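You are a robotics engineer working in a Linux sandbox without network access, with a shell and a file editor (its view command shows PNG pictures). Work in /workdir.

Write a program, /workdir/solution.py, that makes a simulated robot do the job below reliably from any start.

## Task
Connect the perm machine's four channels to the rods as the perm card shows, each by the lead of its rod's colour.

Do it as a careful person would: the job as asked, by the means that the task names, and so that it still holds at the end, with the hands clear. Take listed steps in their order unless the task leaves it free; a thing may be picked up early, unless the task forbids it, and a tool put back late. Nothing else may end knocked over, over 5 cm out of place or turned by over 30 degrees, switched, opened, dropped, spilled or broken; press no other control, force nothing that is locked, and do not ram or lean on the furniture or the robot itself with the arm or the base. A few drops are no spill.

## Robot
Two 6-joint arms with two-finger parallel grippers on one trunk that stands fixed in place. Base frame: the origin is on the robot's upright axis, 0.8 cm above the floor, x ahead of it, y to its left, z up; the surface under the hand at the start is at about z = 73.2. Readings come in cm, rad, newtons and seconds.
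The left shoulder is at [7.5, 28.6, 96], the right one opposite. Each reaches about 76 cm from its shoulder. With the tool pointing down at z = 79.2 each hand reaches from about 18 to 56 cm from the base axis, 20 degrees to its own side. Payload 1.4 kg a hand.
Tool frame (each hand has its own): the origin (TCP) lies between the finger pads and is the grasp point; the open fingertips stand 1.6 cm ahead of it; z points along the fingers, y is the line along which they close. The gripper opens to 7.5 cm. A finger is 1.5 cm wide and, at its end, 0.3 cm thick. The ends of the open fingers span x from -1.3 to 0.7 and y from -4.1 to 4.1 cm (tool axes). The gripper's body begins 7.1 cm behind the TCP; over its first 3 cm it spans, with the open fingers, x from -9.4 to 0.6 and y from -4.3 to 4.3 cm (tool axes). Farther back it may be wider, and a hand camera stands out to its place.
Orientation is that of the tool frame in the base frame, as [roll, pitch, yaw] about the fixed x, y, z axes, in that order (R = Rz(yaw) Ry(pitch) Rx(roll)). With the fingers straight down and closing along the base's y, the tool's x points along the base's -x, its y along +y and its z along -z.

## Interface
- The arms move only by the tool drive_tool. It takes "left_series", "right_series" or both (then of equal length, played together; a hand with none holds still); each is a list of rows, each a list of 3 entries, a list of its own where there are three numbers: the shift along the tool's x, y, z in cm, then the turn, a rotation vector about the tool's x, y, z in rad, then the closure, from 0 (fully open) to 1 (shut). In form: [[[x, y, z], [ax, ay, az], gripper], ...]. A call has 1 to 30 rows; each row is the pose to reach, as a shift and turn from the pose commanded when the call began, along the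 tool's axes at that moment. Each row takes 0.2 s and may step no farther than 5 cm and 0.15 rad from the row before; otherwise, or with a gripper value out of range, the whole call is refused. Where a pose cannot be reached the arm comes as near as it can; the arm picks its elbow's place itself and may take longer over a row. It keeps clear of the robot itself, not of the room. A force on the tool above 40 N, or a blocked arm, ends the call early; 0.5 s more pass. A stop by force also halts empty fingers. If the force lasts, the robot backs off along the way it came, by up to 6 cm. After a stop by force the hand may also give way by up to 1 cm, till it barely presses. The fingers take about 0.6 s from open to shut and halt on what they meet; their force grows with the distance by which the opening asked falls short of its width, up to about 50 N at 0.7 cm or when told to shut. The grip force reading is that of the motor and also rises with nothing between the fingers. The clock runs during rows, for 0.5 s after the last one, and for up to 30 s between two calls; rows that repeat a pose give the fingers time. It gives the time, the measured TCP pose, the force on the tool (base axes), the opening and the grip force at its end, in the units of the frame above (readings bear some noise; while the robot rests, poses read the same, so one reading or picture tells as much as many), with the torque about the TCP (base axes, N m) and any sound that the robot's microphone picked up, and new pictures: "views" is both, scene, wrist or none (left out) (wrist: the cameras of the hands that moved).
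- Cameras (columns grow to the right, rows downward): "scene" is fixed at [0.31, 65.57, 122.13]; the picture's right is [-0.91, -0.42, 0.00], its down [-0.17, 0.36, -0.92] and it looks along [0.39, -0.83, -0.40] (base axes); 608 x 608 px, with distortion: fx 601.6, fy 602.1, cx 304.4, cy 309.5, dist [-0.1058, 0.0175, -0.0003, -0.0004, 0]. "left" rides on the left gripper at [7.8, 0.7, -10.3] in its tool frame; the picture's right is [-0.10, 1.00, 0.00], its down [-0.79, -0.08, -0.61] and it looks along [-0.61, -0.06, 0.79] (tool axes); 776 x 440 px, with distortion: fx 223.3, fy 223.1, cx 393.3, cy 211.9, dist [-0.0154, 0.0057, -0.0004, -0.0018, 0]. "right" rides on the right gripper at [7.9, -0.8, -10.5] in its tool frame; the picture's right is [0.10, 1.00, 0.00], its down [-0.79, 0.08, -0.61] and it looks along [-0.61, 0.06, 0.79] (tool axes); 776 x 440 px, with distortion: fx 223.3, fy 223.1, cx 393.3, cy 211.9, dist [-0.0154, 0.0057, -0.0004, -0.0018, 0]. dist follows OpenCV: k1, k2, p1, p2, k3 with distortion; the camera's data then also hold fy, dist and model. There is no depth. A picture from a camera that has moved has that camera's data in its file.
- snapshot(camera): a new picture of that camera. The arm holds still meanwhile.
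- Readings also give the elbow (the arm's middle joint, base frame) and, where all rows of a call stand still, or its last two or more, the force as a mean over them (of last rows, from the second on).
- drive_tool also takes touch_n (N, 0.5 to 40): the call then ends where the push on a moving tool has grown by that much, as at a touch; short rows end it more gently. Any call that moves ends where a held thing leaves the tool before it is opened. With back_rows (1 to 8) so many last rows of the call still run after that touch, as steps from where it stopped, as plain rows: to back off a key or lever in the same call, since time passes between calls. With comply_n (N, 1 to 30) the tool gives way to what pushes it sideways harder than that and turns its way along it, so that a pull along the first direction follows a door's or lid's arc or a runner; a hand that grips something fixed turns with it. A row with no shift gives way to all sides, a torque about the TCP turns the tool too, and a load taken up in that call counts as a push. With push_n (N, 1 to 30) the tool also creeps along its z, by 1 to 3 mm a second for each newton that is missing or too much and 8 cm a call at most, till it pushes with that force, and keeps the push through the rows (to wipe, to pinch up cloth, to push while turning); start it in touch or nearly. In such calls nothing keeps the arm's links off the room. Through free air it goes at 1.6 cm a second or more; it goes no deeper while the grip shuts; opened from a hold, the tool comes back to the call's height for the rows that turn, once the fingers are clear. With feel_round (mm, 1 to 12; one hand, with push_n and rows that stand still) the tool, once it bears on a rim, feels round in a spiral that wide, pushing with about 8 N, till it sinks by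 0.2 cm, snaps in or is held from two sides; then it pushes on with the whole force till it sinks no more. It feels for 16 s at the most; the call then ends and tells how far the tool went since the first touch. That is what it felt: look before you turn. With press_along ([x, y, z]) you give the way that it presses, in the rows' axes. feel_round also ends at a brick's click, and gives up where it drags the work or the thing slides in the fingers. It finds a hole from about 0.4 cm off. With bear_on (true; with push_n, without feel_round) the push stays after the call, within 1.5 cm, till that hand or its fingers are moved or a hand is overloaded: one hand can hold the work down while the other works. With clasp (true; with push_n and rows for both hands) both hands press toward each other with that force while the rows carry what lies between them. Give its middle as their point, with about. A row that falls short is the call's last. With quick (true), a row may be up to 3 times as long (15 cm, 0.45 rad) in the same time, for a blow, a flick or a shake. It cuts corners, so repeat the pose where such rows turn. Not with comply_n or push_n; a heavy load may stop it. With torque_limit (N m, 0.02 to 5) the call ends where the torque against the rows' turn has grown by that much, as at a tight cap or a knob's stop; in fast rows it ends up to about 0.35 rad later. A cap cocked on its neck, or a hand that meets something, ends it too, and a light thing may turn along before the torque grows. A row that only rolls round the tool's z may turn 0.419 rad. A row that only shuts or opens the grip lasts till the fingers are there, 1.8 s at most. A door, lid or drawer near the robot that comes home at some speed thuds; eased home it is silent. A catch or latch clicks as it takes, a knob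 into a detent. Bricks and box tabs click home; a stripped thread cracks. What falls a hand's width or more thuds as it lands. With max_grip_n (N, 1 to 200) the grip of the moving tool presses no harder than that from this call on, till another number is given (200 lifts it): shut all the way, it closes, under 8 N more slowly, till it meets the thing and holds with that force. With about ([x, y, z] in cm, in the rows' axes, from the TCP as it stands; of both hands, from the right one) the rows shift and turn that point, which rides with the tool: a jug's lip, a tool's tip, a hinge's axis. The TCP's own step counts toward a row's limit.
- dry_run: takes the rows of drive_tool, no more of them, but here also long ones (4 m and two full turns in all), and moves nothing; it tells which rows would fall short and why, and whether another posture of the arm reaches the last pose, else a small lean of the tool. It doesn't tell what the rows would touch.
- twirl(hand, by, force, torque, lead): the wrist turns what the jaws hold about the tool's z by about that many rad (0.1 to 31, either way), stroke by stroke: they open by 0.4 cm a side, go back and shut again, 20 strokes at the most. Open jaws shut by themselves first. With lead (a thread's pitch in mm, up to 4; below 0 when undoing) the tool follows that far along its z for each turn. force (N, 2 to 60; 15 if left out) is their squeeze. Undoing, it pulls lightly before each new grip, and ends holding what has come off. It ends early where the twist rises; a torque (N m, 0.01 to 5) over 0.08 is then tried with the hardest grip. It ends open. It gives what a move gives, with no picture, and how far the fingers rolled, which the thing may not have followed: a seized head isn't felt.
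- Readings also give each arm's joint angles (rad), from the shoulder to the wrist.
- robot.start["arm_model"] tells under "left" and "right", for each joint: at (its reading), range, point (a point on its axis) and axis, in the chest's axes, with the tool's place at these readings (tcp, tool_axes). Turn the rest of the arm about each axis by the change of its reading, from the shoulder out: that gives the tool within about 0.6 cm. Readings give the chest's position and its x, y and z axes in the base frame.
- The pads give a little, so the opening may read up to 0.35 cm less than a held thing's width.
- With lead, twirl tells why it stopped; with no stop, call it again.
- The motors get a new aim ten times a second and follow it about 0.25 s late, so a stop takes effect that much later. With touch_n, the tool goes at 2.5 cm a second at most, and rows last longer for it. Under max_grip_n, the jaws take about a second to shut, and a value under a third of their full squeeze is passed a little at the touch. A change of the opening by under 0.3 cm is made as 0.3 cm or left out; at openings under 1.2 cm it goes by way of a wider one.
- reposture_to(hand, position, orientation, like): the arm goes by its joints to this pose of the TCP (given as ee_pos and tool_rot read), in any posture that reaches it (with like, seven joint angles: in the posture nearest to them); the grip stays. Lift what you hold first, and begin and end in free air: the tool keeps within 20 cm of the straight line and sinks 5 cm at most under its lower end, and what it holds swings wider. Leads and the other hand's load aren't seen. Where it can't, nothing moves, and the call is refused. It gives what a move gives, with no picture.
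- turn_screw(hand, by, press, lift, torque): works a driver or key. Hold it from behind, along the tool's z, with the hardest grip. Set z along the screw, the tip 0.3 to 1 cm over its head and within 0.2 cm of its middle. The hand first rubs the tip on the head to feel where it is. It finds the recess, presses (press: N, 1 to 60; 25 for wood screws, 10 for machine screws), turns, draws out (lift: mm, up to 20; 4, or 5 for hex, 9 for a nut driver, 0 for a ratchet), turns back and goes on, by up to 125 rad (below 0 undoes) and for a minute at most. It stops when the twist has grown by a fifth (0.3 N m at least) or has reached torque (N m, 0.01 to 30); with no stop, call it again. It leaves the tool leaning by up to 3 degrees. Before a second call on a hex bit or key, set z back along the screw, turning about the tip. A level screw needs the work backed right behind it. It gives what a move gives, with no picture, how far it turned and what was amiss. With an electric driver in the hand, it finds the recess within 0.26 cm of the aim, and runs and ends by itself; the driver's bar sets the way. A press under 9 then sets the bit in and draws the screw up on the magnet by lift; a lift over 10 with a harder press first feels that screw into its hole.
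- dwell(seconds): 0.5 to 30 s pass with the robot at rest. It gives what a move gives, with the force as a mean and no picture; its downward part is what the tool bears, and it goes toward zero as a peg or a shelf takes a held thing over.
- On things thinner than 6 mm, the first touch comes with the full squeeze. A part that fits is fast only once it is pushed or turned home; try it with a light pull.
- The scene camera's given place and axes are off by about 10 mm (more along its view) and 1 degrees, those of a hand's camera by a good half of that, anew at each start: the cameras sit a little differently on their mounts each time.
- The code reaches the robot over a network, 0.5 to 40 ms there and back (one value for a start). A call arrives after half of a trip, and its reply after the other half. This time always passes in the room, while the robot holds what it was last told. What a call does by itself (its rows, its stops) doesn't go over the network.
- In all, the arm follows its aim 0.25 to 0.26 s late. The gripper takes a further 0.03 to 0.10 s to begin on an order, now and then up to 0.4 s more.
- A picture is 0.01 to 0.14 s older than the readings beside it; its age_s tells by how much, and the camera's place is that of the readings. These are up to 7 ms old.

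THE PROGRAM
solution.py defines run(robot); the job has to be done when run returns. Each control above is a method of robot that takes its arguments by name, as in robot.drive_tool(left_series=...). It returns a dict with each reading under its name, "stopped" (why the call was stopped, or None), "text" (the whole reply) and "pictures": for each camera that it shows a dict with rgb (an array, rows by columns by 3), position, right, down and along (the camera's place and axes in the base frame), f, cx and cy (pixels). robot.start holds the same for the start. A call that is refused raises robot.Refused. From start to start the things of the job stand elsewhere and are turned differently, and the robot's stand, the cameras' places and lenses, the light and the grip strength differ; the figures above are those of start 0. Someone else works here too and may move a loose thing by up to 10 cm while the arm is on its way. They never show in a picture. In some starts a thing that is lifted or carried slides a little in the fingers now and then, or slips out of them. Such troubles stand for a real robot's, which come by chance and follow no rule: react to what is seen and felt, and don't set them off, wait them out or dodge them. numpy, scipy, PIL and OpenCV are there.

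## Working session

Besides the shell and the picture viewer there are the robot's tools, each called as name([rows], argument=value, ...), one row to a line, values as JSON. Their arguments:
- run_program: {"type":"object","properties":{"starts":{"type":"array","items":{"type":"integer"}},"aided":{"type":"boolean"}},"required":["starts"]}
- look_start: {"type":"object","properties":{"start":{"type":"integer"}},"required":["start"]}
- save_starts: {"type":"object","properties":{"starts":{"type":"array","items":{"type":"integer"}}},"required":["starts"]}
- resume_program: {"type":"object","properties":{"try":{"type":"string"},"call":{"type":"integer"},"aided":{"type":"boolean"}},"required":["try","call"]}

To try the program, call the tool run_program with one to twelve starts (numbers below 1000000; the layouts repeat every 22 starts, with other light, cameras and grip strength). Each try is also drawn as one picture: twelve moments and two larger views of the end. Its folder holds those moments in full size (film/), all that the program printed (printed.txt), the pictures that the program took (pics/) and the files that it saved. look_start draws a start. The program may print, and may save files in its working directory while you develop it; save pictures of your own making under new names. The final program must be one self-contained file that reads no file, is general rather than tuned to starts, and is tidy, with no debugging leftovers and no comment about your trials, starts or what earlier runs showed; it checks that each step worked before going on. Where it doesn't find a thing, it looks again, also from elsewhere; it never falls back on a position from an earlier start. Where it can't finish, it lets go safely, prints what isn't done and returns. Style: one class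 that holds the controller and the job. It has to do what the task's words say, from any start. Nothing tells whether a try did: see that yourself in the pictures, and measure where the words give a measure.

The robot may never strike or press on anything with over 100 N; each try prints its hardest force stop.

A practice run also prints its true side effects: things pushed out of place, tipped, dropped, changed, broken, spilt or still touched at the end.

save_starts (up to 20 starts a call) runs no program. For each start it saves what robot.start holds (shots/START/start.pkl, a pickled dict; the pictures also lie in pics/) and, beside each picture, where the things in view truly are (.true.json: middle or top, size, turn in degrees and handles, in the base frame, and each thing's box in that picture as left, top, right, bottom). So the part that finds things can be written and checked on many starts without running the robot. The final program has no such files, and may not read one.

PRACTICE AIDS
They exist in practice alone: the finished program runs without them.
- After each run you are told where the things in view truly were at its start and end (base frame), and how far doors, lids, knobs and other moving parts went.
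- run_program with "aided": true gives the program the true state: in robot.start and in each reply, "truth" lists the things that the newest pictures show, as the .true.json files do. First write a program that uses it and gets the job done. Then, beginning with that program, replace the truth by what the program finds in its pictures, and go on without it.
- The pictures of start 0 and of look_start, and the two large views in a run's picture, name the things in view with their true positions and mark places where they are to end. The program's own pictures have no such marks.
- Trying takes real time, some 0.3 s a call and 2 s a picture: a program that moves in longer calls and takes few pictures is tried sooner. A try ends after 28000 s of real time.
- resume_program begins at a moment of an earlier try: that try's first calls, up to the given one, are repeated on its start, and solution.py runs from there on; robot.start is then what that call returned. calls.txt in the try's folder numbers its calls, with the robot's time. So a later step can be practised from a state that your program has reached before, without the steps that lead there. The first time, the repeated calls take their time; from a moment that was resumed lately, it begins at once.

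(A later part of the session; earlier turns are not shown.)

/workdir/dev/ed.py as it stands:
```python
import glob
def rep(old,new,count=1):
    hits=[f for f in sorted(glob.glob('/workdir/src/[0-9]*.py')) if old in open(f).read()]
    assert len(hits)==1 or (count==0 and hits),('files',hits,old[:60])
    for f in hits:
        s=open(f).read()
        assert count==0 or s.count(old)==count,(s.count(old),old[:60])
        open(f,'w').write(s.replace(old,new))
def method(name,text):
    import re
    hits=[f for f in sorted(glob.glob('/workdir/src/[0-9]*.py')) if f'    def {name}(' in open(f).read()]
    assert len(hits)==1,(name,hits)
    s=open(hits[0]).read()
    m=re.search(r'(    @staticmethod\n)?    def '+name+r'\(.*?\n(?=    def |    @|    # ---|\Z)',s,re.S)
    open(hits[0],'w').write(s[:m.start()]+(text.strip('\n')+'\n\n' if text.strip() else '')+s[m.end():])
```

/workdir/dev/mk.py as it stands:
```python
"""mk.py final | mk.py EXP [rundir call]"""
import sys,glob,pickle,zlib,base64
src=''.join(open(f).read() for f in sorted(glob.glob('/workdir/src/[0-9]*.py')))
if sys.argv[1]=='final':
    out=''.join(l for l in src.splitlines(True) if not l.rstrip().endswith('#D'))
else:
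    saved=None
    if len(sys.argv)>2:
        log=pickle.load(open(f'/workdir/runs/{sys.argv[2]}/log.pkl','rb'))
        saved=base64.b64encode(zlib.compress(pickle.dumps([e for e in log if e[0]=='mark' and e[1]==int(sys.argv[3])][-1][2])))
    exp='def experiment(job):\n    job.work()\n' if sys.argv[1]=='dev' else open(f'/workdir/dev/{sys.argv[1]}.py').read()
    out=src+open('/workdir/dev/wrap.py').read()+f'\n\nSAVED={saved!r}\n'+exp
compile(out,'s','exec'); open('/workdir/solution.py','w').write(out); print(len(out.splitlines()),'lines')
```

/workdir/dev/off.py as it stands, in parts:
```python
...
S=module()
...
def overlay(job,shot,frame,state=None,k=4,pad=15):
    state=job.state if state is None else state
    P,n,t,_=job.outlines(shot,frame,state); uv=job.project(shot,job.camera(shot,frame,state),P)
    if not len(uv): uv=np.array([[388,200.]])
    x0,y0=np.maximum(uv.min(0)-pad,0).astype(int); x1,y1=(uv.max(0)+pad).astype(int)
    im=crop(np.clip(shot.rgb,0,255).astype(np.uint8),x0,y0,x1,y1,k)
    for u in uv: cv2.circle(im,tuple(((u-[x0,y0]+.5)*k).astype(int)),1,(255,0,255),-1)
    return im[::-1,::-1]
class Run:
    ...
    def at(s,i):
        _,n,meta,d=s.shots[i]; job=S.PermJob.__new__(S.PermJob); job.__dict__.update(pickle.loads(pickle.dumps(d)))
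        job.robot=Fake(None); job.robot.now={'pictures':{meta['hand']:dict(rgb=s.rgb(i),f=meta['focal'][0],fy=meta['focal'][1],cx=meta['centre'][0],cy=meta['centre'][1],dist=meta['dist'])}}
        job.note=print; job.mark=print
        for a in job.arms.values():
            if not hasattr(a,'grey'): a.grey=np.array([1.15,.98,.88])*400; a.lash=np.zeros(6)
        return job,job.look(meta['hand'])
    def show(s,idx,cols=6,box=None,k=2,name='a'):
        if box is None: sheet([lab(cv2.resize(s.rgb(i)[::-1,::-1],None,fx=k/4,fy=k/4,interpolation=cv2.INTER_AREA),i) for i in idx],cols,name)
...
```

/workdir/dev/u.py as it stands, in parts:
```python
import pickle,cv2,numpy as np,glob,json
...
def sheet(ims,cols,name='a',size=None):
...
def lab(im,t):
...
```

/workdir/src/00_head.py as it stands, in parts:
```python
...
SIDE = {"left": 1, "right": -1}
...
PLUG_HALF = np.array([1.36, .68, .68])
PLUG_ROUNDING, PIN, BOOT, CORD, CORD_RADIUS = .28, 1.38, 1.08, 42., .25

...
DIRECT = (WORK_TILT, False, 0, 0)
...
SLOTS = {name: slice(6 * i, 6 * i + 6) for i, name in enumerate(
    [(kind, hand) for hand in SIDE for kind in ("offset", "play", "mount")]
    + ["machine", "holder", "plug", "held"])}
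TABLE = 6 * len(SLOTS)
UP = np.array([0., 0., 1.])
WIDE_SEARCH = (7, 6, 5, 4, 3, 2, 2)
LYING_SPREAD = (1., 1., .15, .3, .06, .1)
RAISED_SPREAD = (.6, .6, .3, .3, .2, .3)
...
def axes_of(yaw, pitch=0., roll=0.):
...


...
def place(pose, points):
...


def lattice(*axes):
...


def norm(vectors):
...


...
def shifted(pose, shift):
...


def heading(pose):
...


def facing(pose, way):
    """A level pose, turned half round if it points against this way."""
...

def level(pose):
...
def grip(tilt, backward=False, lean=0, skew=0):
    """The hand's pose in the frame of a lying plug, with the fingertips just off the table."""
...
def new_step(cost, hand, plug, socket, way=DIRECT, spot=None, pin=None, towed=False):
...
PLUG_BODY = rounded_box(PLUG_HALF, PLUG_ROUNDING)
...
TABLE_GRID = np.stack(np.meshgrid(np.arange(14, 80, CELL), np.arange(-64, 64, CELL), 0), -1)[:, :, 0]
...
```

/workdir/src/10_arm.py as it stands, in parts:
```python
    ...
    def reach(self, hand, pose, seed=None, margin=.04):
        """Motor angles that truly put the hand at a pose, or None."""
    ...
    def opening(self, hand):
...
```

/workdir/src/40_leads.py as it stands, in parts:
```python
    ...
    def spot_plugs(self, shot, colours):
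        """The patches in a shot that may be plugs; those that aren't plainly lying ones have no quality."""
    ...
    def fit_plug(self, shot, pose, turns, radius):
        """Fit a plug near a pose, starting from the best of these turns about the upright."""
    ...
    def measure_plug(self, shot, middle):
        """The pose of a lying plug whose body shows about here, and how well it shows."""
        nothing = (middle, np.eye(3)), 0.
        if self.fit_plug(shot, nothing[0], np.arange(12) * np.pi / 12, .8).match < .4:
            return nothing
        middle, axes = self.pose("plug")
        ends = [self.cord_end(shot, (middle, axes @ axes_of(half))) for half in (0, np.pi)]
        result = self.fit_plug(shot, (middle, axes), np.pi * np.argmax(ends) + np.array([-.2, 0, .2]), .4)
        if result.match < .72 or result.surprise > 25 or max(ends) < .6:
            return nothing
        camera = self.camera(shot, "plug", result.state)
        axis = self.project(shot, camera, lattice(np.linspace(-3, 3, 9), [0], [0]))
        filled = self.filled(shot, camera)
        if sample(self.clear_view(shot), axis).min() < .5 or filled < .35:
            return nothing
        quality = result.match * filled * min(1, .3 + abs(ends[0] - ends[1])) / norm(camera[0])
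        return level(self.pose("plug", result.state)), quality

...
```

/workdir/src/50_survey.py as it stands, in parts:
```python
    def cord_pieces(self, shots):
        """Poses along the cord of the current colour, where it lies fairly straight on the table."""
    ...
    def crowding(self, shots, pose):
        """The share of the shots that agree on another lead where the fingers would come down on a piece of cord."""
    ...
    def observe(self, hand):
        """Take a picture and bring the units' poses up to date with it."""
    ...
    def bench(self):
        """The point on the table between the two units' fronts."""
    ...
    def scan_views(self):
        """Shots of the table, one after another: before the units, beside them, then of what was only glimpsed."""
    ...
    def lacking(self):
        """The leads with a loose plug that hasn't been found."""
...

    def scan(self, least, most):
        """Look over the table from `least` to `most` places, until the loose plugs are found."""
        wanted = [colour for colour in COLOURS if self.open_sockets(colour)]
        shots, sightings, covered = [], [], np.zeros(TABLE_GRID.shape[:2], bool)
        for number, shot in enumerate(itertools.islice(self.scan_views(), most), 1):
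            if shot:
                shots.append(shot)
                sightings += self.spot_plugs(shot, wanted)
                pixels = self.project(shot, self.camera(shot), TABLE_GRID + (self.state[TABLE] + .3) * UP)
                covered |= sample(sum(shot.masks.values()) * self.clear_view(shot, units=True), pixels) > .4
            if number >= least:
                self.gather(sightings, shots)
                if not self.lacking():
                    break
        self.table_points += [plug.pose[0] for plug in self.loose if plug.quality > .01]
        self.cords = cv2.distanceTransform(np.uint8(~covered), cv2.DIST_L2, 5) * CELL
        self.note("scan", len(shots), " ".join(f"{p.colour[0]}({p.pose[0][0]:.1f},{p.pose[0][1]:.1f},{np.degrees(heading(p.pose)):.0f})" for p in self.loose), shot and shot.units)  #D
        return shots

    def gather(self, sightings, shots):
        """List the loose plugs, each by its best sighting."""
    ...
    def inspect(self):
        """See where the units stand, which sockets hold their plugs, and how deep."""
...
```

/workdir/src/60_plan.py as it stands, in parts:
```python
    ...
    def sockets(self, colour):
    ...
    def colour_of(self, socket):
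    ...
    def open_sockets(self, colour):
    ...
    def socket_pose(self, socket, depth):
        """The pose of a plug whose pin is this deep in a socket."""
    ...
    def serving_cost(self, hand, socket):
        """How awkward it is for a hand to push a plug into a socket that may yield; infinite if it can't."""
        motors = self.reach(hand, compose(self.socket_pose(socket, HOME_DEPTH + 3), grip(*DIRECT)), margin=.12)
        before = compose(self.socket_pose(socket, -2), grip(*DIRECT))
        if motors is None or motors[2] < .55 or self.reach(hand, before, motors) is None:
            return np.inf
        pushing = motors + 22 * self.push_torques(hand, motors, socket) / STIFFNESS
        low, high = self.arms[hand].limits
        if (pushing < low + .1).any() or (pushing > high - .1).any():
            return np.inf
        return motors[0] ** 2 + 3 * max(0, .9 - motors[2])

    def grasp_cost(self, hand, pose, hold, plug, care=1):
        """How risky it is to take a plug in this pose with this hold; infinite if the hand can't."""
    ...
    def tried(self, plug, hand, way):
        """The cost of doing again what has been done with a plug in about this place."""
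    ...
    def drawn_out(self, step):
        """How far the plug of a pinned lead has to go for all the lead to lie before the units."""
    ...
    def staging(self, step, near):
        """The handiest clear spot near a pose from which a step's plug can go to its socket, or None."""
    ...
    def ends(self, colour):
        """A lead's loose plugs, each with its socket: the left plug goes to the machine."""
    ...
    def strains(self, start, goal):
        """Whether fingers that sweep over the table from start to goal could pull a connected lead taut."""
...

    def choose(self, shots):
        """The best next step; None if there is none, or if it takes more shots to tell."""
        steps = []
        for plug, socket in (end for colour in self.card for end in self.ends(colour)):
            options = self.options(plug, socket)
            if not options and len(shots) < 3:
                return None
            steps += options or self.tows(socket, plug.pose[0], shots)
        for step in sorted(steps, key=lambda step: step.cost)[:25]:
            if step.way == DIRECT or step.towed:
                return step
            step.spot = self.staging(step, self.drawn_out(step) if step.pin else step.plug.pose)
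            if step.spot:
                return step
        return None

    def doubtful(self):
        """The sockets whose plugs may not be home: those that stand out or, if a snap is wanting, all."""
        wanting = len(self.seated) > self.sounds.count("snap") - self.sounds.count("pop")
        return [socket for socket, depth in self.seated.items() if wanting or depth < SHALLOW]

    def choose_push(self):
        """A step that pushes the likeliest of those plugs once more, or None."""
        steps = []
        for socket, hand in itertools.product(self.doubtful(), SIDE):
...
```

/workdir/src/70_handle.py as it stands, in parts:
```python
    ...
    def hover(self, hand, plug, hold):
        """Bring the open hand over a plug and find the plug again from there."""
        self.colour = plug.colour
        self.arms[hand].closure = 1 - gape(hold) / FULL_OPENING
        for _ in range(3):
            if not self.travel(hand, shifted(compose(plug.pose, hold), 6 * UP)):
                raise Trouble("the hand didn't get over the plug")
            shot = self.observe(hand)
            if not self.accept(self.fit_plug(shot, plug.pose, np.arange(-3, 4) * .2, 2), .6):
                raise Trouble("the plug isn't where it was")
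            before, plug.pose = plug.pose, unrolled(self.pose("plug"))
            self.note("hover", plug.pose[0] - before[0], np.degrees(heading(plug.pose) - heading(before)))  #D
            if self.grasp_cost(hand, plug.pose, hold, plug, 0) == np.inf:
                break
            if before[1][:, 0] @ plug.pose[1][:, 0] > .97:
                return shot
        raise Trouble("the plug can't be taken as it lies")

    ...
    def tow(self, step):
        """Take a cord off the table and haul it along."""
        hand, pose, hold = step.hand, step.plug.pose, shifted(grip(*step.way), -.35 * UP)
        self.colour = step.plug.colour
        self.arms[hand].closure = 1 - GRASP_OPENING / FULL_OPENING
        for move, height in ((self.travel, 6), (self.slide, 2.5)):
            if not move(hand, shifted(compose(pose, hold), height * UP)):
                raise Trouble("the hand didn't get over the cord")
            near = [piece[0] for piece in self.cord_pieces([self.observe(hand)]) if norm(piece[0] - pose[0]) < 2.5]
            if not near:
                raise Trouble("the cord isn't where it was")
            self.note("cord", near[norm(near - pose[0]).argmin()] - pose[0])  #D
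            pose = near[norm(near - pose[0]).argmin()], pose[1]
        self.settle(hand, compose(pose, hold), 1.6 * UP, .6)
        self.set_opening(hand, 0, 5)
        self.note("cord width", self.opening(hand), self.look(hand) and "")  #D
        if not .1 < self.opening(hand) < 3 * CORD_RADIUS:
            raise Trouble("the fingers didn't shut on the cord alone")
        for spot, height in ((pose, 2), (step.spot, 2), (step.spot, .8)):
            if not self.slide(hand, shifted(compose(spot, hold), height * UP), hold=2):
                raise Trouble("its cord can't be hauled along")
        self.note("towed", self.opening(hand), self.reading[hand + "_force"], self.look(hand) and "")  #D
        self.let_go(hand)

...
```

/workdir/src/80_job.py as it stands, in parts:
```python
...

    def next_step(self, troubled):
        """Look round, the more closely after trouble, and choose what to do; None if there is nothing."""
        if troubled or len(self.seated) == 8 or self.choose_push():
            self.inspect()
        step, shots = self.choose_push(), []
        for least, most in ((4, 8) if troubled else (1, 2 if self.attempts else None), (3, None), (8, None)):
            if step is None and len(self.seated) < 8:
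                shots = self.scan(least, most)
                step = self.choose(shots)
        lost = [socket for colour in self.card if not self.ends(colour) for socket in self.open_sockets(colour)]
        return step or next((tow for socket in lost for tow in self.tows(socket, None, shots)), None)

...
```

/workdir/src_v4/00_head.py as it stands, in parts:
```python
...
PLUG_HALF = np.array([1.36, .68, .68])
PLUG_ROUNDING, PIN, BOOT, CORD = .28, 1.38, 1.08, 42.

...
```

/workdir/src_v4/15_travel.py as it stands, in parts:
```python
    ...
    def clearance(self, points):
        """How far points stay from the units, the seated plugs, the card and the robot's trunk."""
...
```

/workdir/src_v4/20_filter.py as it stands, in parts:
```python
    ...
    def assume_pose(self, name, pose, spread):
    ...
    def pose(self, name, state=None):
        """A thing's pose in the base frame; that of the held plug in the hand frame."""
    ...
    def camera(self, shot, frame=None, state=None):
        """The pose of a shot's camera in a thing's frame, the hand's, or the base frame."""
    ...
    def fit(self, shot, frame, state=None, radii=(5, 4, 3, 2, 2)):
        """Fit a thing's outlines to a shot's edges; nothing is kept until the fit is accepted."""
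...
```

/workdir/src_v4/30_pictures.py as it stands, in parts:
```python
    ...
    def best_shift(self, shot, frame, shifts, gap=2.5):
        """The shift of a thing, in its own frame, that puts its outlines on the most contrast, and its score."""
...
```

View /workdir/v/a.png

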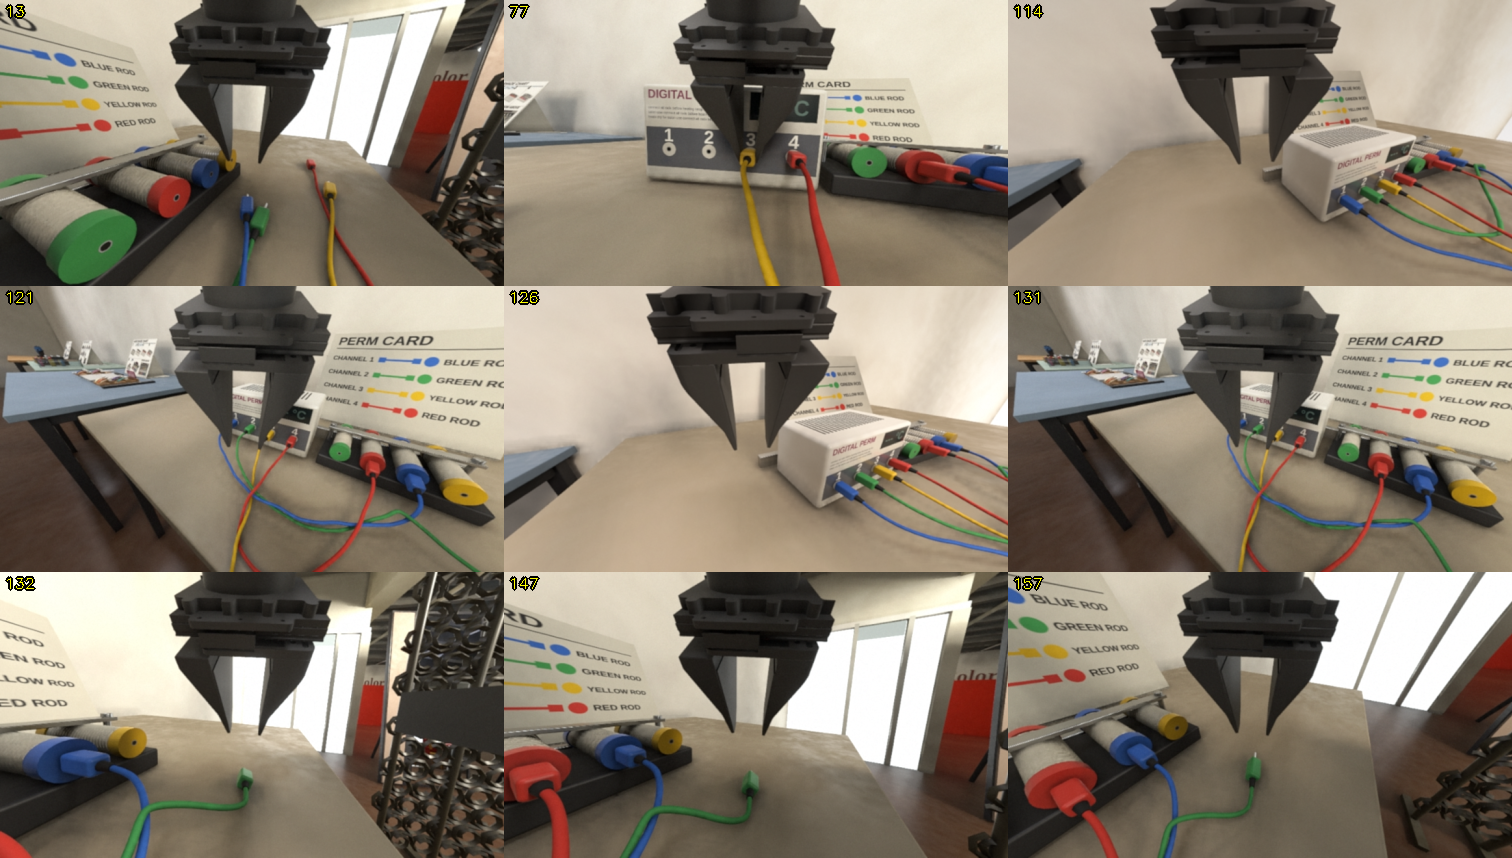

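```bash
cd /workdir/dev; python - <<'E'
from off import *
R=Run(27,76)
R.show([53,54,56,57,64,65,81,82,110],3,k=2.6)
E
```

```text
(no output)
```

View /workdir/v/a.png

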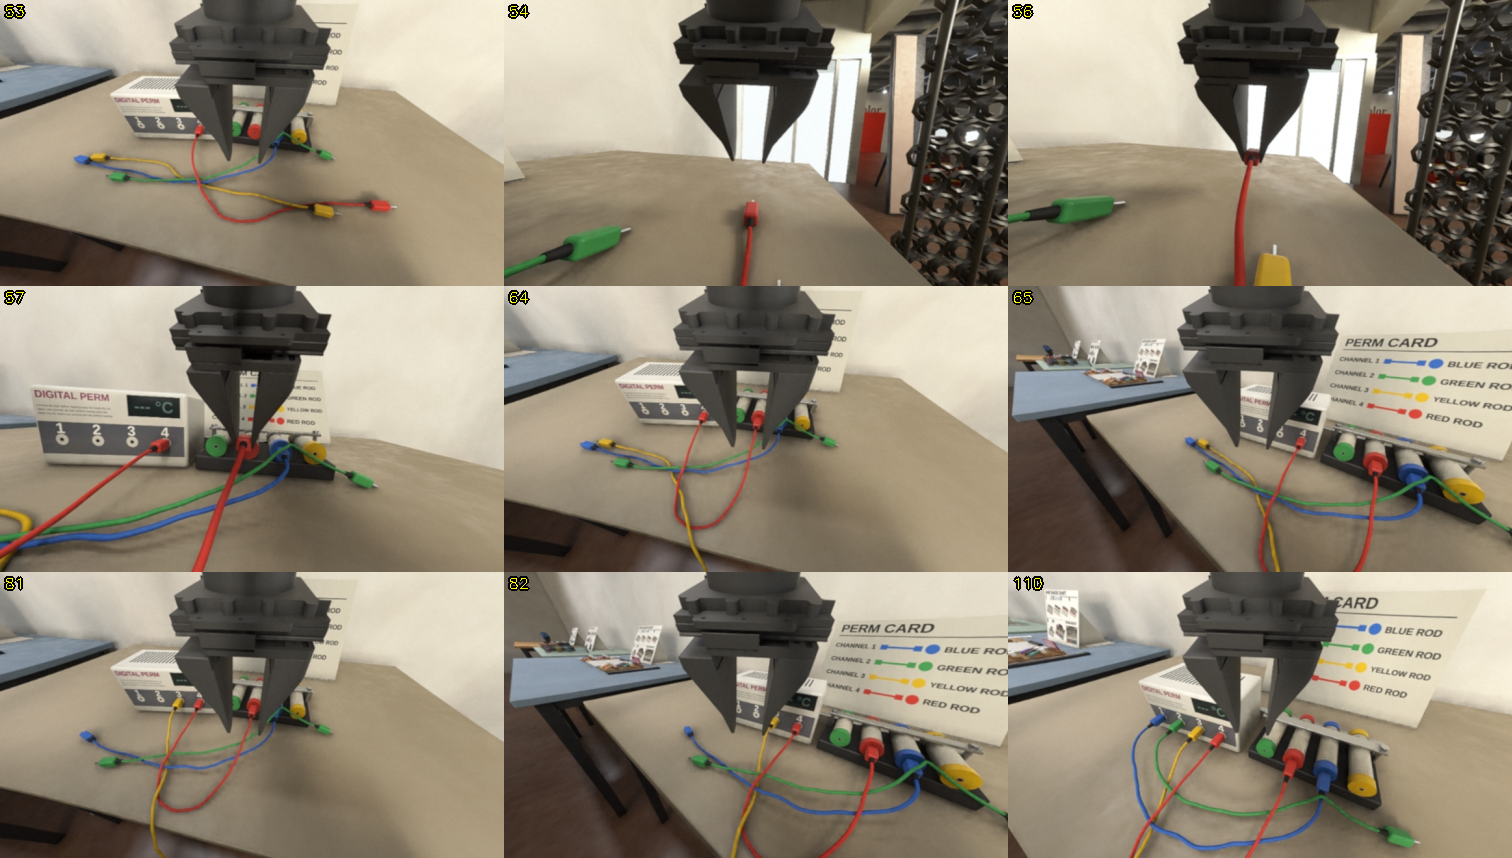

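```bash
cd /workdir/dev; grep -E "width|\] plug" ../runs/027_start76/notes.txt | tail -19 | cut -c1-100; cat > t22.py <<'E'
from off import *
import re,sys
ims=[]
for d in sorted(glob.glob('/workdir/runs/02[4567]_start*')):
    L=[int(re.match(r'\[c\d+ p(\d+)',l)[1]) for l in open(d+'/notes.txt') if "isn't where it was" in l]
    if not L: continue
    R=Run(int(d.split('/')[-1][:3]),d.split('start')[1])
    for i in L:
        job,shot=R.at(i); st=job.attempts[-1][0]
        r=job.fit_plug(shot,st.plug.pose,np.arange(-3,4)*.2,2)
        print(d[-12:],i,st.way,r.count,round(r.match,2),round(r.surprise,1),r.count and (r.state[S.SLOTS['plug']]-np.r_[st.plug.pose[0][:2],0,S.heading(st.plug.pose),0,0]).round(2))
        if r.count: ims.append(lab(cv2.resize(overlay(job,shot,'plug',r.state,6,12),(200,230)),f'{d.split("start")[1]} {i}'))
sheet(ims,7)
E
python t22.py
```

```text
[c270 p96 514s] width 1.33 57.30
[c319 p116 610s] plug 56 0.68 2.47 [ 46.57 -36.01   0.99  -1.38  -0.    -0.09]
[c323 p116 617s] width 1.33 57.30
[c355 p128 689s] plug 55 0.91 8.21 [ 39.03 -33.53   0.77  -1.81   0.06   0.36]
[c357 p128 693s] width 1.33 56.90
[c397 p143 783s] plug 58 0.95 19.69 [ 37.35 -31.83   0.99  -1.47   0.07   0.3 ]
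[c399 p143 787s] width 1.33 57.60
[c516 p188 1064s] plug 45 0.64 1.80 [ 39.16 -32.3    0.55  -1.25   0.03  -0.05]
[c520 p188 1072s] width 1.33 56.70
[c560 p203 1164s] plug 58 0.81 0.66 [ 39.   -32.86   0.72  -1.22   0.01  -0.02]
[c564 p203 1172s] width 1.33 57.10
[c579 p208 1203s] plug 47 0.91 1.91 [ 38.49 -32.74   0.8   -1.21   0.03   0.23]
[c581 p208 1207s] width 1.80 57.40
[c609 p219 1271s] plug 48 0.75 1.18 [ 38.55 -32.92   0.73  -1.2   -0.01   0.29]
[c611 p219 1275s] width 1.80 56.60
[c738 p270 1605s] plug 58 0.66 6.75 [ 38.55 -32.87   0.85  -1.2   -0.02   0.27]
[c740 p270 1610s] width 1.77 56.50
[c819 p301 1806s] plug 57 0.89 4.14 [ 38.6  -32.86   0.79  -1.18  -0.01   0.29]
[c821 p301 1810s] width 1.33 56.70
025_start240 48 (45, False, 0, 0) 39 0.54 0.2 [-0.05  1.43  0.67 -0.54 -0.02  0.01]
025_start240 57 (45, False, 0, 0) 35 0.51 0.5 [-0.16  1.12  0.61 -0.6   0.01  0.06]
026_start122 92 (45, False, 0, 0) 57 0.6 1.9 [-0.15 -0.34  0.79  0.1   0.08  0.02]
/026_start87 188 (0, False, -20, 0) 52 0.08 0.1 [-1.99  1.85  0.66 -0.61 -0.   -0.02]
027_start109 58 (45, False, 0, 0) 54 0.57 2.2 [-0.45 -0.44  0.74  0.12  0.08  0.02]
027_start109 114 (45, False, 0, 0) 55 0.78 1.1 [-0.23 -0.12  0.66  0.16  0.05  0.05]
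/027_start76 132 (45, False, 0, 0) 53 0.58 1.4 [-0.46 -0.91  0.65  0.03  0.05 -0.08]
/027_start76 147 (45, False, 0, 0) 58 0.57 2.4 [-0.19 -0.34  0.67  0.01 -0.03  0.14]
/027_start76 157 (20, False, 0, 0) 51 0.53 0.3 [-0.2  -0.04  0.65 -0.14  0.01 -0.04]
/027_start76 167 (35, False, 0, 0) 57 0.46 1.3 [-0.08 -0.16  0.68 -0.04 -0.03 -0.1 ]
/027_start76 177 (45, False, 0, 0) 58 0.5 1.3 [-0.1  -0.29  0.67 -0.08 -0.04 -0.09]
/027_start76 192 (0, True, 20, 0) 47 0.79 1.7 [-0.13  0.47  0.73  0.16  0.01 -0.11]
/027_start76 229 (35, False, 20, 0) 57 0.53 1.1 [-0.05 -0.3   0.72 -0.01 -0.01 -0.1 ]
/027_start76 239 (0, False, 0, 0) 47 0.4 0.6 [-0.01 -0.14  0.65 -0.05  0.01 -0.07]
/027_start76 249 (0, True, 0, 0) 48 0.81 4.1 [-0.04  0.02  0.96 -0.08  0.02  0.2 ]
/027_start76 259 (20, False, -20, 0) 50 0.54 0.5 [-0.23 -0.1   0.63  0.16  0.02  0.06]
/027_start76 280 (20, False, 0, 0) 50 0.58 0.3 [-0.06  0.06  0.67 -0.15  0.02 -0.05]
/027_start76 290 (35, False, 0, 0) 56 0.5 2.1 [-0.07 -0.14  0.71 -0.08 -0.02 -0.13]
```

View /workdir/v/a.png

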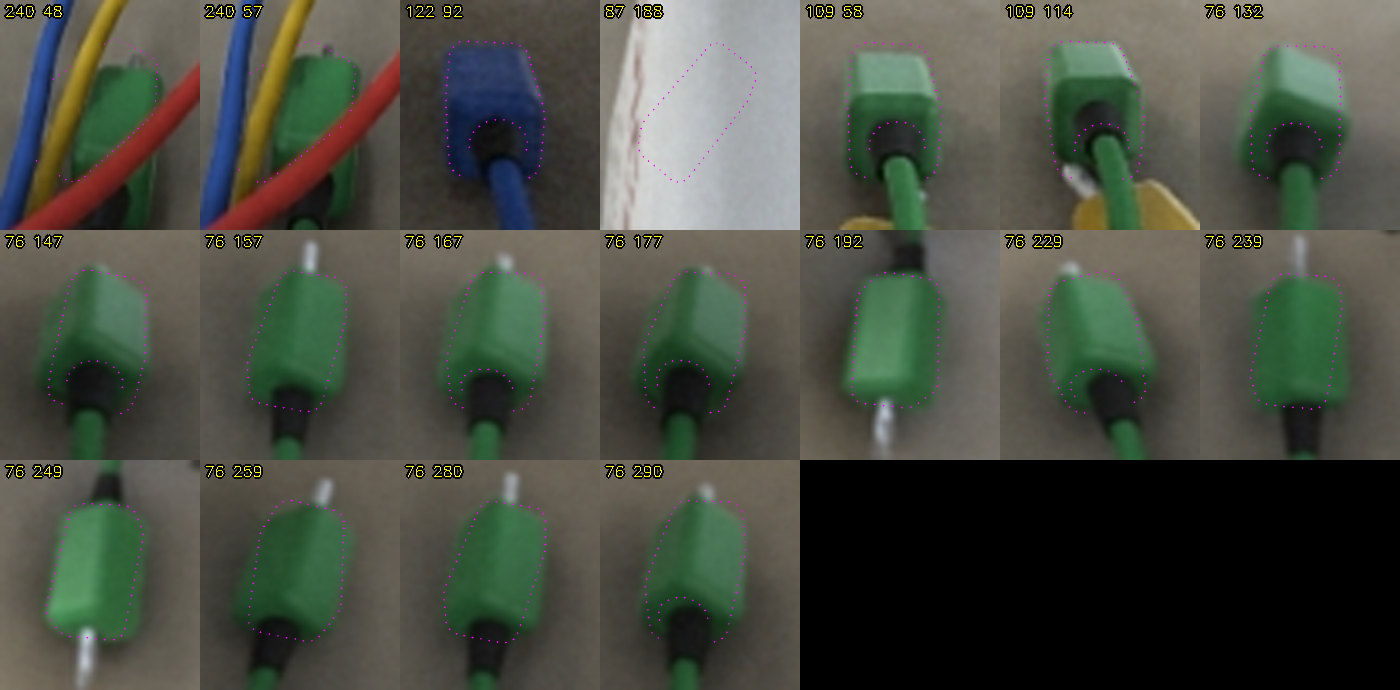

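```bash
cd /workdir/dev; python - <<'E'
from ed import *
method('fit_plug','''
    def fit_plug(self, shot, pose, turns, radius, attitudes=ATTITUDES):
        """Fit a plug near a pose, starting from the best of these turns about the upright.

        A twisted or raised cord may keep the plug from lying flat.
        """
        raised = pose[0][2] > self.state[TABLE] + PLUG_HALF[2] + .5
        spread, near, results = RAISED_SPREAD if raised else LYING_SPREAD, np.arange(-radius, radius + .01, .2), []
        for pitch, roll in attitudes:
            origin, guesses = pose[0].copy(), []
            posed = (pose if raised else level(pose))[1] @ axes_of(0, pitch, roll)
            if not raised:
                origin[2] = self.state[TABLE] - (PLUG_BODY @ posed[2]).min()
            for axes in (axes_of(yaw) @ posed for yaw in turns):
                self.assume_pose("plug", (origin, axes), spread)
                shift, score = self.best_shift(shot, "plug", lattice(near, near, [0]) @ axes, 2)
                guesses.append((score, (origin + axes @ shift, axes)))
            self.assume_pose("plug", max(guesses, key=lambda guess: guess[0])[1], spread)
            results.append(self.fit(shot, "plug", radii=(3, 3, 2, 2)))
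            results[-1].match -= .06 * (pitch != 0) + .06 * (roll != 0)
            if results[-1].match > .82:
                break
        return max(results, key=lambda result: result.match)
''')
rep('''LYING_SPREAD = (1., 1., .15, .3, .06, .1)''','''ATTITUDES = tuple(itertools.product((0, .2), (0, .52, -.52)))  # pitch, roll
LYING_SPREAD = (1., 1., .15, .3, .06, .15)''')
rep('''np.arange(12) * np.pi / 12, .8).match''','''np.arange(12) * np.pi / 12, .8, ATTITUDES[:1]).match''')
rep('''np.arange(-3, 4) * .2, 2)''','''np.arange(-2, 3) * .15, 2)''')
E
sed -i 's/np.arange(-3,4)\*.2/np.arange(-2,3)*.15/' t22.py; python t22.py
```

```text
025_start240 48 (45, False, 0, 0) 45 0.93 0.7 [-0.05  0.18  0.72 -0.03 -0.04 -0.06]
025_start240 57 (45, False, 0, 0) 44 0.91 0.5 [-0.    0.11  0.7  -0.01 -0.03 -0.07]
026_start122 92 (45, False, 0, 0) 28 0.76 0.4 [-0.21 -0.14  0.83  0.12  0.17 -0.  ]
/026_start87 188 (0, False, -20, 0) 52 0.11 1.4 [-2.29  2.23  0.83  0.04  0.   -0.52]
027_start109 58 (45, False, 0, 0) 26 0.9 0.1 [-0.42 -0.07  0.89  0.09  0.19 -0.02]
027_start109 114 (45, False, 0, 0) 27 0.83 0.1 [-0.28 -0.12  0.87  0.09  0.19  0.  ]
/027_start76 132 (45, False, 0, 0) 25 0.82 2.6 [-0.49 -0.36  0.91  0.07  0.07  0.38]
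/027_start76 147 (45, False, 0, 0) 60 0.87 0.8 [-0.25  0.09  0.89  0.05 -0.02  0.62]
/027_start76 157 (20, False, 0, 0) 52 0.84 0.6 [-0.29  0.18  0.89  0.02 -0.01  0.61]
/027_start76 167 (35, False, 0, 0) 57 0.89 1.2 [-0.15  0.16  0.91  0.05 -0.03  0.63]
/027_start76 177 (45, False, 0, 0) 60 0.91 1.1 [-0.25  0.24  0.91  0.02 -0.02  0.63]
/027_start76 192 (0, True, 20, 0) 47 0.83 2.6 [-0.14  0.5   0.74  0.12  0.01 -0.23]
/027_start76 229 (35, False, 20, 0) 58 0.85 2.0 [-0.15  0.01  0.91  0.14 -0.03  0.7 ]
/027_start76 239 (0, False, 0, 0) 49 0.82 0.6 [-0.11  0.08  0.86  0.12  0.01  0.63]
/027_start76 249 (0, True, 0, 0) 48 0.9 1.6 [-0.    0.    0.97 -0.    0.02  0.62]
/027_start76 259 (20, False, -20, 0) 52 0.82 0.6 [-0.3   0.22  0.87  0.01 -0.    0.62]
/027_start76 280 (20, False, 0, 0) 52 0.84 0.8 [-0.17  0.3   0.89  0.02 -0.    0.63]
/027_start76 290 (35, False, 0, 0) 57 0.87 1.2 [-0.16  0.2   0.88  0.05 -0.03  0.65]
```

View /workdir/v/a.png

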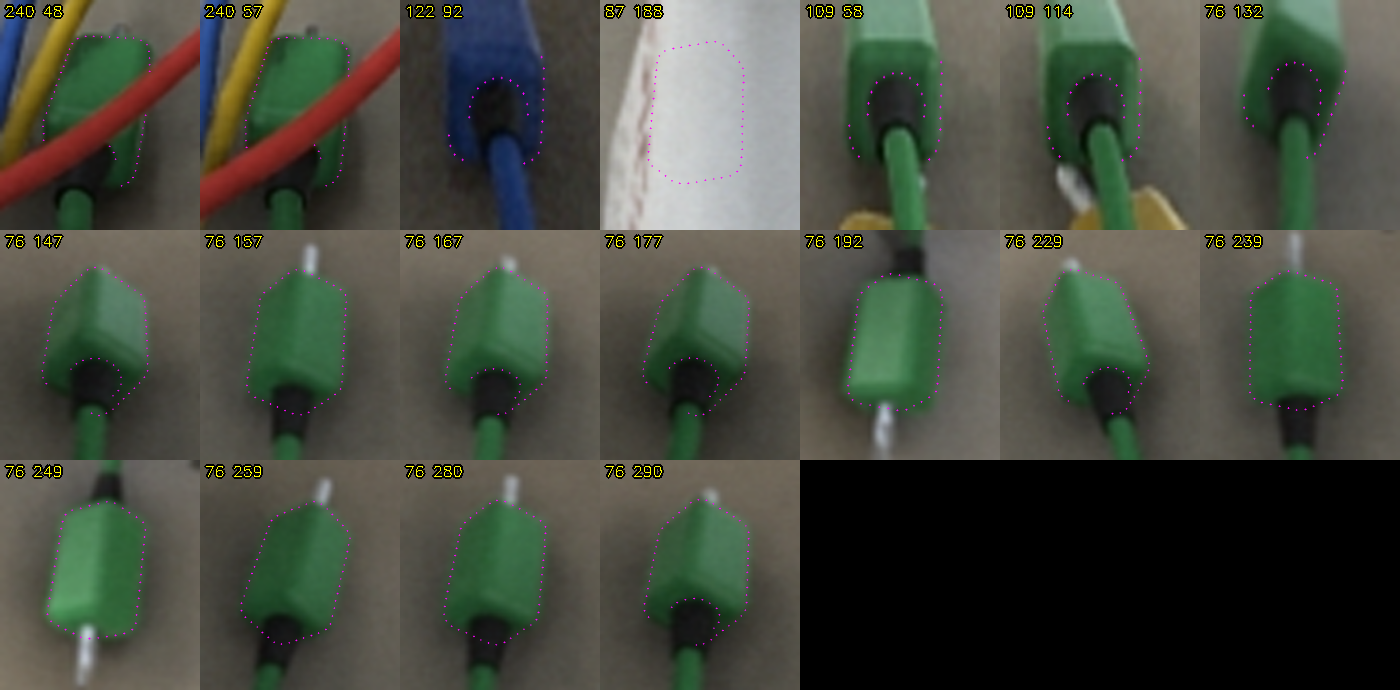

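```bash
cd /workdir/dev; python - <<'E'
from ed import *
method('tows','''
    def hauls(self, cord, length):
        """Where a piece of cord may go for the plug that lies this far ahead to come to its place, best first."""
        shift = -np.clip(length + 3, 9, 16) * cord[1][:, 0]
        shift[0] = max(30, min(cord[0][0] + shift[0], self.bench()[0] - 14)) - cord[0][0]
        return [shifted(cord, part * shift) for part in (1, .8, .6)]

    def sweeps(self, cord, pivot, unit):
        """Where a piece of cord may go, off the table's edge and toward a unit, round its lead's other end."""
        radius, goals = .9 * norm((cord[0] - pivot)[:2]), []
        for before in (9, 12, 15):
            angle = np.arccos(np.clip((self.bench()[0] - before - pivot[0]) / radius, -1, .3))
            axes = axes_of(angle if unit == "machine" else -angle)
            goals.append((np.array([*pivot[:2], cord[0][2]]) + radius * axes[:, 0], axes))
        return [goal for goal in goals if goal[0][0] > cord[0][0] + 3]

    def tows(self, socket, end, shots, cost):
        """The best way, if any, to bring a plug into the open by its cord; with no `end`, it hangs off the table."""
        self.colour = self.colour_of(socket)
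        pieces, steps, hanging = self.cord_pieces(shots), [], end is None
        others = [plug.pose for plug, _ in self.ends(self.colour)]
        others += [self.socket_pose(other, 0) for other in self.sockets(self.colour) if other != socket]
        if hanging:
            end = min((piece[0] for piece in pieces), key=lambda point: point[0], default=None)
        for piece in pieces:
            pose = facing(piece, piece[0] - others[0][0] if hanging else end - piece[0])
            cord, length = SimpleNamespace(colour=self.colour, pose=pose), norm(end - piece[0])
            goals = self.sweeps(pose, others[0][0], socket[0]) if hanging else self.hauls(pose, length)
            risk = cost + .1 * abs(length - 7 * (not hanging)) + 3 * self.crowding(shots, pose)
            for (rank, goal), hand, *way in itertools.product(enumerate(goals), SIDE, (20, 0, 40), (False, True)):
                if not self.strains(pose[0], goal[0]):
                    steps.append(new_step(risk + .2 * rank + self.tried(cord, hand, way), hand, cord, socket, way,
                                          goal, towed=True))
        for step in sorted(steps, key=lambda step: step.cost)[:400]:
            if all(self.grasp_cost(step.hand, pose, grip(*step.way), None) < .6
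                   for pose in (step.plug.pose, step.spot)):
                return [step]
        return []
''')
method('choose','''
    def choose(self, shots):
        """The best next step; None if there is none, or if it takes more shots to tell."""
        steps = []
        for colour in self.card:
            found = {socket: plug for plug, socket in self.ends(colour)}
            for socket in self.open_sockets(colour):
                if socket in found:
                    options = self.options(found[socket], socket)
                    if not options and len(shots) < 3:
                        return None
                    steps += options or self.tows(socket, found[socket].pose[0], shots, 2)
                elif colour in self.glimpses:
                    steps += self.tows(socket, self.glimpses[colour][1], shots, 12)
                else:
                    steps += self.tows(socket, None, shots, -3)
        for number, step in enumerate(sorted(steps, key=lambda step: step.cost)):
            if step.way == DIRECT or step.towed:
                return step
            step.spot = number < 25 and self.staging(step, self.drawn_out(step) if step.pin else step.plug.pose)
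            if step.spot:
                return step
        return None
''')
method('next_step','''
    def next_step(self, troubled):
        """Look round, the more closely after trouble, and choose what to do; None if there is nothing."""
        if troubled or len(self.seated) == 8 or self.choose_push():
            self.inspect()
        step = self.choose_push()
        for views in (4, 8) if troubled else (1, 3, 8):
            if step is None and len(self.seated) < 8:
                step = self.choose(self.scan(views))
        return step
''')
rep('''    def scan(self, least, most):
        """Look over the table from `least` to `most` places, until the loose plugs are found."""''','''    def scan(self, least):
        """Look over the table from at least so many places, and on until the loose plugs are found."""''')
rep('itertools.islice(self.scan_views(), most)','self.scan_views()')
rep('''            return np.inf
        motors = self.reach(hand, target, margin=margin)''','''            return np.inf
        if care and self.clearance(np.linspace(pose[0], place(target, self.arms[hand].camera[0]) + 6 * UP, 12)) < -.3:
            return np.inf
        motors = self.reach(hand, target, margin=margin)''')
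E
cat > t20.py <<'E'
from off import *
import sys
R=Run(int(sys.argv[1]),sys.argv[2]); a,b=int(sys.argv[3]),int(sys.argv[4])
shots=[R.at(i)[1] for i in range(a,b+1)]
job,_=R.at(b); job.cords=[m for m in R.log if m[0]=='mark' and m[1]>=R.shots[b][1]][0][2]['cords']
t=time.time(); job.gather(sum((job.spot_plugs(sh,[c for c in S.COLOURS if job.open_sockets(c)]) for sh in shots),[]),shots); print(time.time()-t,job.glimpses,job.lacking())
for c in job.lacking():
    job.colour=c; P=job.cord_pieces(shots); print(c,len(P),[(round(p[0][0]),round(p[0][1])) for p in P])
t=time.time(); s=job.choose(shots); print(time.time()-t,s.cost,s.hand,s.way,s.towed,s.plug.pose[0],np.degrees(S.heading(s.plug.pose)),s.spot[0],np.degrees(S.heading(s.spot)))
E
python t20.py 27 76 108 114; grep "MARK step" ../runs/027_start76/notes.txt | sed -n 6,11p
```

```text
1.5567455291748047 {} ['yellow']
yellow 2 [(28, -9), (35, -7)]
0.44087934494018555 -1.96875 right [0, True] True [28.09 -9.19 74.47] -161.258033092016 [ 41.96 -21.8   74.47] -111.13001445664204
[c151 p52 301s] MARK step
[c183 p63 361s] MARK step
[c226 p80 433s] MARK step
[c260 p92 495s] MARK step
[c295 p105 556s] MARK step
[c329 p117 629s] MARK step
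```

```bash
cd /workdir/dev; python - <<'E'
from ed import *
method('cord_pieces','''
    def cord_pieces(self, shots, z):
        """Poses along the cord of the current colour, where it runs fairly straight at about this height."""
        points, votes = TABLE_GRID + z * UP, 0
        for shot in shots:
            thickness = self.thickness(shot, points)
            votes += np.where(thickness < 0, 0, np.where(ndimage.maximum_filter(thickness, 3) > 0, 1, -1))
        cord, pieces = points[votes > len(shots) / 5], []
        for point in cord[::len(cord) // 200 + 3]:
            near = cord[norm(cord - point) < 2]
            if len(near) > 20 and all(norm(near.mean(0) - old[0]) > .6 for old in pieces):
                spread, ways = np.linalg.eigh(np.cov(near[:, :2].T))
                if spread[1] > 4 * spread[0]:
                    pieces.append((near.mean(0), axes_of(np.arctan2(ways[1, 1], ways[0, 1]))))
        return pieces
''')
rep('''        pieces, steps, hanging = self.cord_pieces(shots), [], end is None
''','''        pieces = [piece for height in (.3, 1, 1.7) for piece in self.cord_pieces(shots, self.state[TABLE] + height)]
        steps, hanging = [], end is None
''')
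rep('''shifted(grip(*step.way), -.35 * UP)''','''grip(*step.way)''')
rep('''            near = [piece[0] for piece in self.cord_pieces([self.observe(hand)]) if norm(piece[0] - pose[0]) < 2.5]''',
'''            pieces = self.cord_pieces([self.observe(hand)], pose[0][2])
            near = [origin for origin, _ in pieces if norm(origin - pose[0]) < 2.5]''')
rep(''', CORD, CORD_RADIUS = .28, 1.38, 1.08, 42., .25''',''', CORD = .28, 1.38, 1.08, 42.''')
rep('''if not .1 < self.opening(hand) < 3 * CORD_RADIUS:''','''if not .08 < self.opening(hand) < .7:''')
E
sed -i 's/job.cord_pieces(shots)/job.cord_pieces(shots,job.state[S.TABLE]+1)/' t20.py; python t20.py 27 76 108 114; python mk.py dev 027_start76 295
```

```text
1.599604606628418 {} ['yellow']
yellow 9 [(29, -9), (30, -9), (30, -8), (31, -8), (32, -8), (34, -8), (34, -8), (35, -7), (36, -7)]
1.1034202575683594 -2.0141202202944584 right [20, True] True [29.19 -8.73 74.79] -161.03121928177356 [ 41.96 -20.65  74.79] -112.41761560420852
1888 lines
```

resume_program(try="027_start76", call=295)

```text
start 76: the program ran to its end; ended at 2508 s after 913 calls; force stops 0; side effects: none; picture: runs/028_start76/film.png
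truly, at the start (base frame, cm): red lead middle [37.5, -19.3, 73.9]; red plug middle [35.3, 3.9, 74.4], turned -174.0 degrees; red plug middle [39.6, -42.4, 74.4], turned -175.0 degrees; blue lead middle [42.9, -3.2, 74.2]; blue plug middle [43.6, 19.8, 74.4], turned 168.0 degrees; blue plug middle [47.6, -25.7, 74.5], turned -163.0 degrees; yellow lead middle [41.5, -10.4, 74.0]; yellow plug middle [44.0, 12.4, 74.4], turned -175.0 degrees; yellow plug middle [37.7, -33.2, 74.4], turned 173.0 degrees; green lead middle [46.6, -1.2, 73.9]; green plug middle [47.3, 22.1, 74.4], turned 178.0 degrees; green plug middle [45.7, -24.5, 74.4], turned 177.0 degrees; perm machine middle [58.1, -0.3, 79.5], turned -88.0 degrees; perm rod holder middle [58.1, -23.5, 77.0], turned -94.0 degrees
truly, at the end (base frame, cm): red lead middle [40.3, -13.4, 76.2]; red plug middle [51.8, -7.4, 77.9], turned 90.0 degrees; red plug middle [51.1, -20.5, 77.9], turned -95.0 degrees; blue lead middle [42.4, -9.6, 76.1]; blue plug middle [51.7, 7.0, 77.9], turned 91.0 degrees; blue plug middle [50.8, -25.3, 77.9], turned -94.0 degrees; yellow lead middle [34.6, -9.5, 71.2]; yellow plug middle [51.7, -2.7, 77.8], turned 92.0 degrees; yellow plug middle [28.2, -12.0, 53.8], turned 20.0 degrees; green lead middle [44.1, -10.8, 76.2]; green plug middle [51.8, 2.2, 77.9], turned 91.0 degrees; green plug middle [51.4, -15.8, 77.9], turned 87.0 degrees; perm rod holder middle [58.2, -23.5, 77.0], turned -94.0 degrees
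The yellow lead: something is in the hand's way.
The yellow lead: something is in the hand's way.
The yellow lead: something is in the hand's way.
The yellow lead: something is in the hand's way.
The yellow lead: something is in the hand's way.
Not done: the yellow lead isn't plugged into the holder.
seated 7 steps 39 sssssss [1.24 1.26 1.27 1.17 1.29 1.29 1.22]
```

```bash
cd /workdir/dev; grep -E "scan|STEP|cord|tow|TROUBLE|Error" ../runs/028_start76/notes.txt | sed "s/\['machine', 'holder'\]//; s/array//" | cut -c1-190 | head -50
```

```text
[c341 p20 663s] scan 7 g(46.6,-36.4,-83) None
[c341 p20 663s] STEP ('yellow', 'right', [20, True]) ('holder', 3) -1.72 [31.3  -8.19 75.37] (([ 41.94, -18.51,  75.37]), -115)
[c341 p20 663s] NOTE tow
[c344 p21 676s] cord [ 0.11  0.01 -0.  ]
[c346 p22 678s] cord [-0.29 -0.12 -0.  ]
[c349 p23 682s] cord width 0.20 
[c353 p24 689s] towed 0.17 [-0.2, 1.0, 2.3] 
[c370 p31 726s] scan 7 g(46.4,-36.2,-87) None
[c370 p31 726s] STEP ('yellow', 'right', [0, True]) ('holder', 3) -1.99 [ 29.76 -10.77  75.38] (([ 41.93, -20.69,  75.38]), -112)
[c370 p31 726s] NOTE tow
[c373 p32 738s] cord [-0.15 -0.09 -0.  ]
[c375 p33 740s] cord [-0.27 -0.13 -0.  ]
[c378 p34 744s] cord width 0.24 
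[c382 p35 752s] towed 0.24 [-1.0, 0.4, 2.6] 
[c399 p42 789s] scan 7 g(46.3,-36.2,-88) None
[c399 p42 789s] STEP ('yellow', 'right', [40, True]) ('holder', 3) -1.40 [32.31 -9.87 75.38] (([ 41.92, -18.01,  75.38]), -116)
[c399 p42 789s] NOTE tow
[c402 p43 802s] cord [-0.26  0.31  0.  ]
[c404 p44 804s] cord [-0.24 -0.1   0.  ]
[c407 p45 809s] cord width 0.20 
[c411 p46 816s] towed 0.20 [-0.5, 1.7, 2.9] 
[c428 p53 854s] scan 7 g(46.2,-36.2,-88) None
[c428 p53 854s] STEP ('yellow', 'right', [0, True]) ('holder', 3) -0.79 [ 28.37 -11.97  74.72] (([ 41.9 , -22.34,  74.72]), -111)
[c428 p53 854s] NOTE tow
[c431 p54 866s] cord [ 0.14  0.14 -0.  ]
[c433 p55 868s] cord [-0.02  0.01  0.  ]
[c436 p56 872s] cord width 0.24 
[c440 p57 880s] towed 0.24 [-0.1, 0.3, 2.5] 
[c457 p64 918s] scan 7 g(46.2,-36.1,-89) None
[c457 p64 918s] STEP ('yellow', 'right', [0, True]) ('holder', 3) -1.20 [33.76 -8.75 74.73] (([ 41.9 , -16.22,  74.73]), -119)
[c457 p64 918s] NOTE tow
[c460 p65 930s] cord [ 0.38  0.09 -0.  ]
[c462 p66 933s] cord [-0.2  -0.03 -0.  ]
[c465 p67 937s] cord width 0.34 
[c469 p68 944s] towed 0.34 [-1.9, 0.5, 2.4] 
[c486 p75 981s] scan 7 g(46.2,-36.1,-89) None
[c486 p75 981s] STEP ('yellow', 'right', [20, True]) ('holder', 3) 0.24 [ 35.74 -10.19  75.44] (([ 41.89, -14.87,  75.44]), -122)
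[c486 p75 981s] NOTE tow
[c489 p76 992s] cord [ 0.28  0.04 -0.  ]
[c491 p77 994s] cord [-0.3  -0.13 -0.  ]
[c494 p78 999s] cord width 0.31 
[c498 p79 1004s] towed 0.31 [-0.1, 0.0, 2.5] 
[c515 p86 1041s] scan 7 g(46.2,-36.2,-87) None
[c515 p86 1041s] STEP ('yellow', 'right', [20, True]) ('holder', 3) -1.72 [ 29.02 -13.59  75.45] (([ 41.89, -22.39,  75.45]), -111)
[c515 p86 1041s] NOTE tow
[c518 p87 1052s] cord [-0.35 -0.04  0.  ]
[c520 p88 1054s] cord [0.08 0.   0.  ]
[c521 p88 1055s] TROUBLE something is in the hand's way
[c543 p97 1101s] scan 7 g(46.2,-36.2,-90) None
[c543 p97 1101s] STEP ('yellow', 'right', [0, True]) ('holder', 3) 0.28 [ 27.99 -13.81  74.76] (([ 41.89, -23.36,  74.76]), -110)
```

```bash
cd /workdir/dev; python - <<'E'
from off import *
R=Run(28,76)
R.show([34,35,36,56,57,58],3,k=2.6)
E
```

```text
(no output)
```

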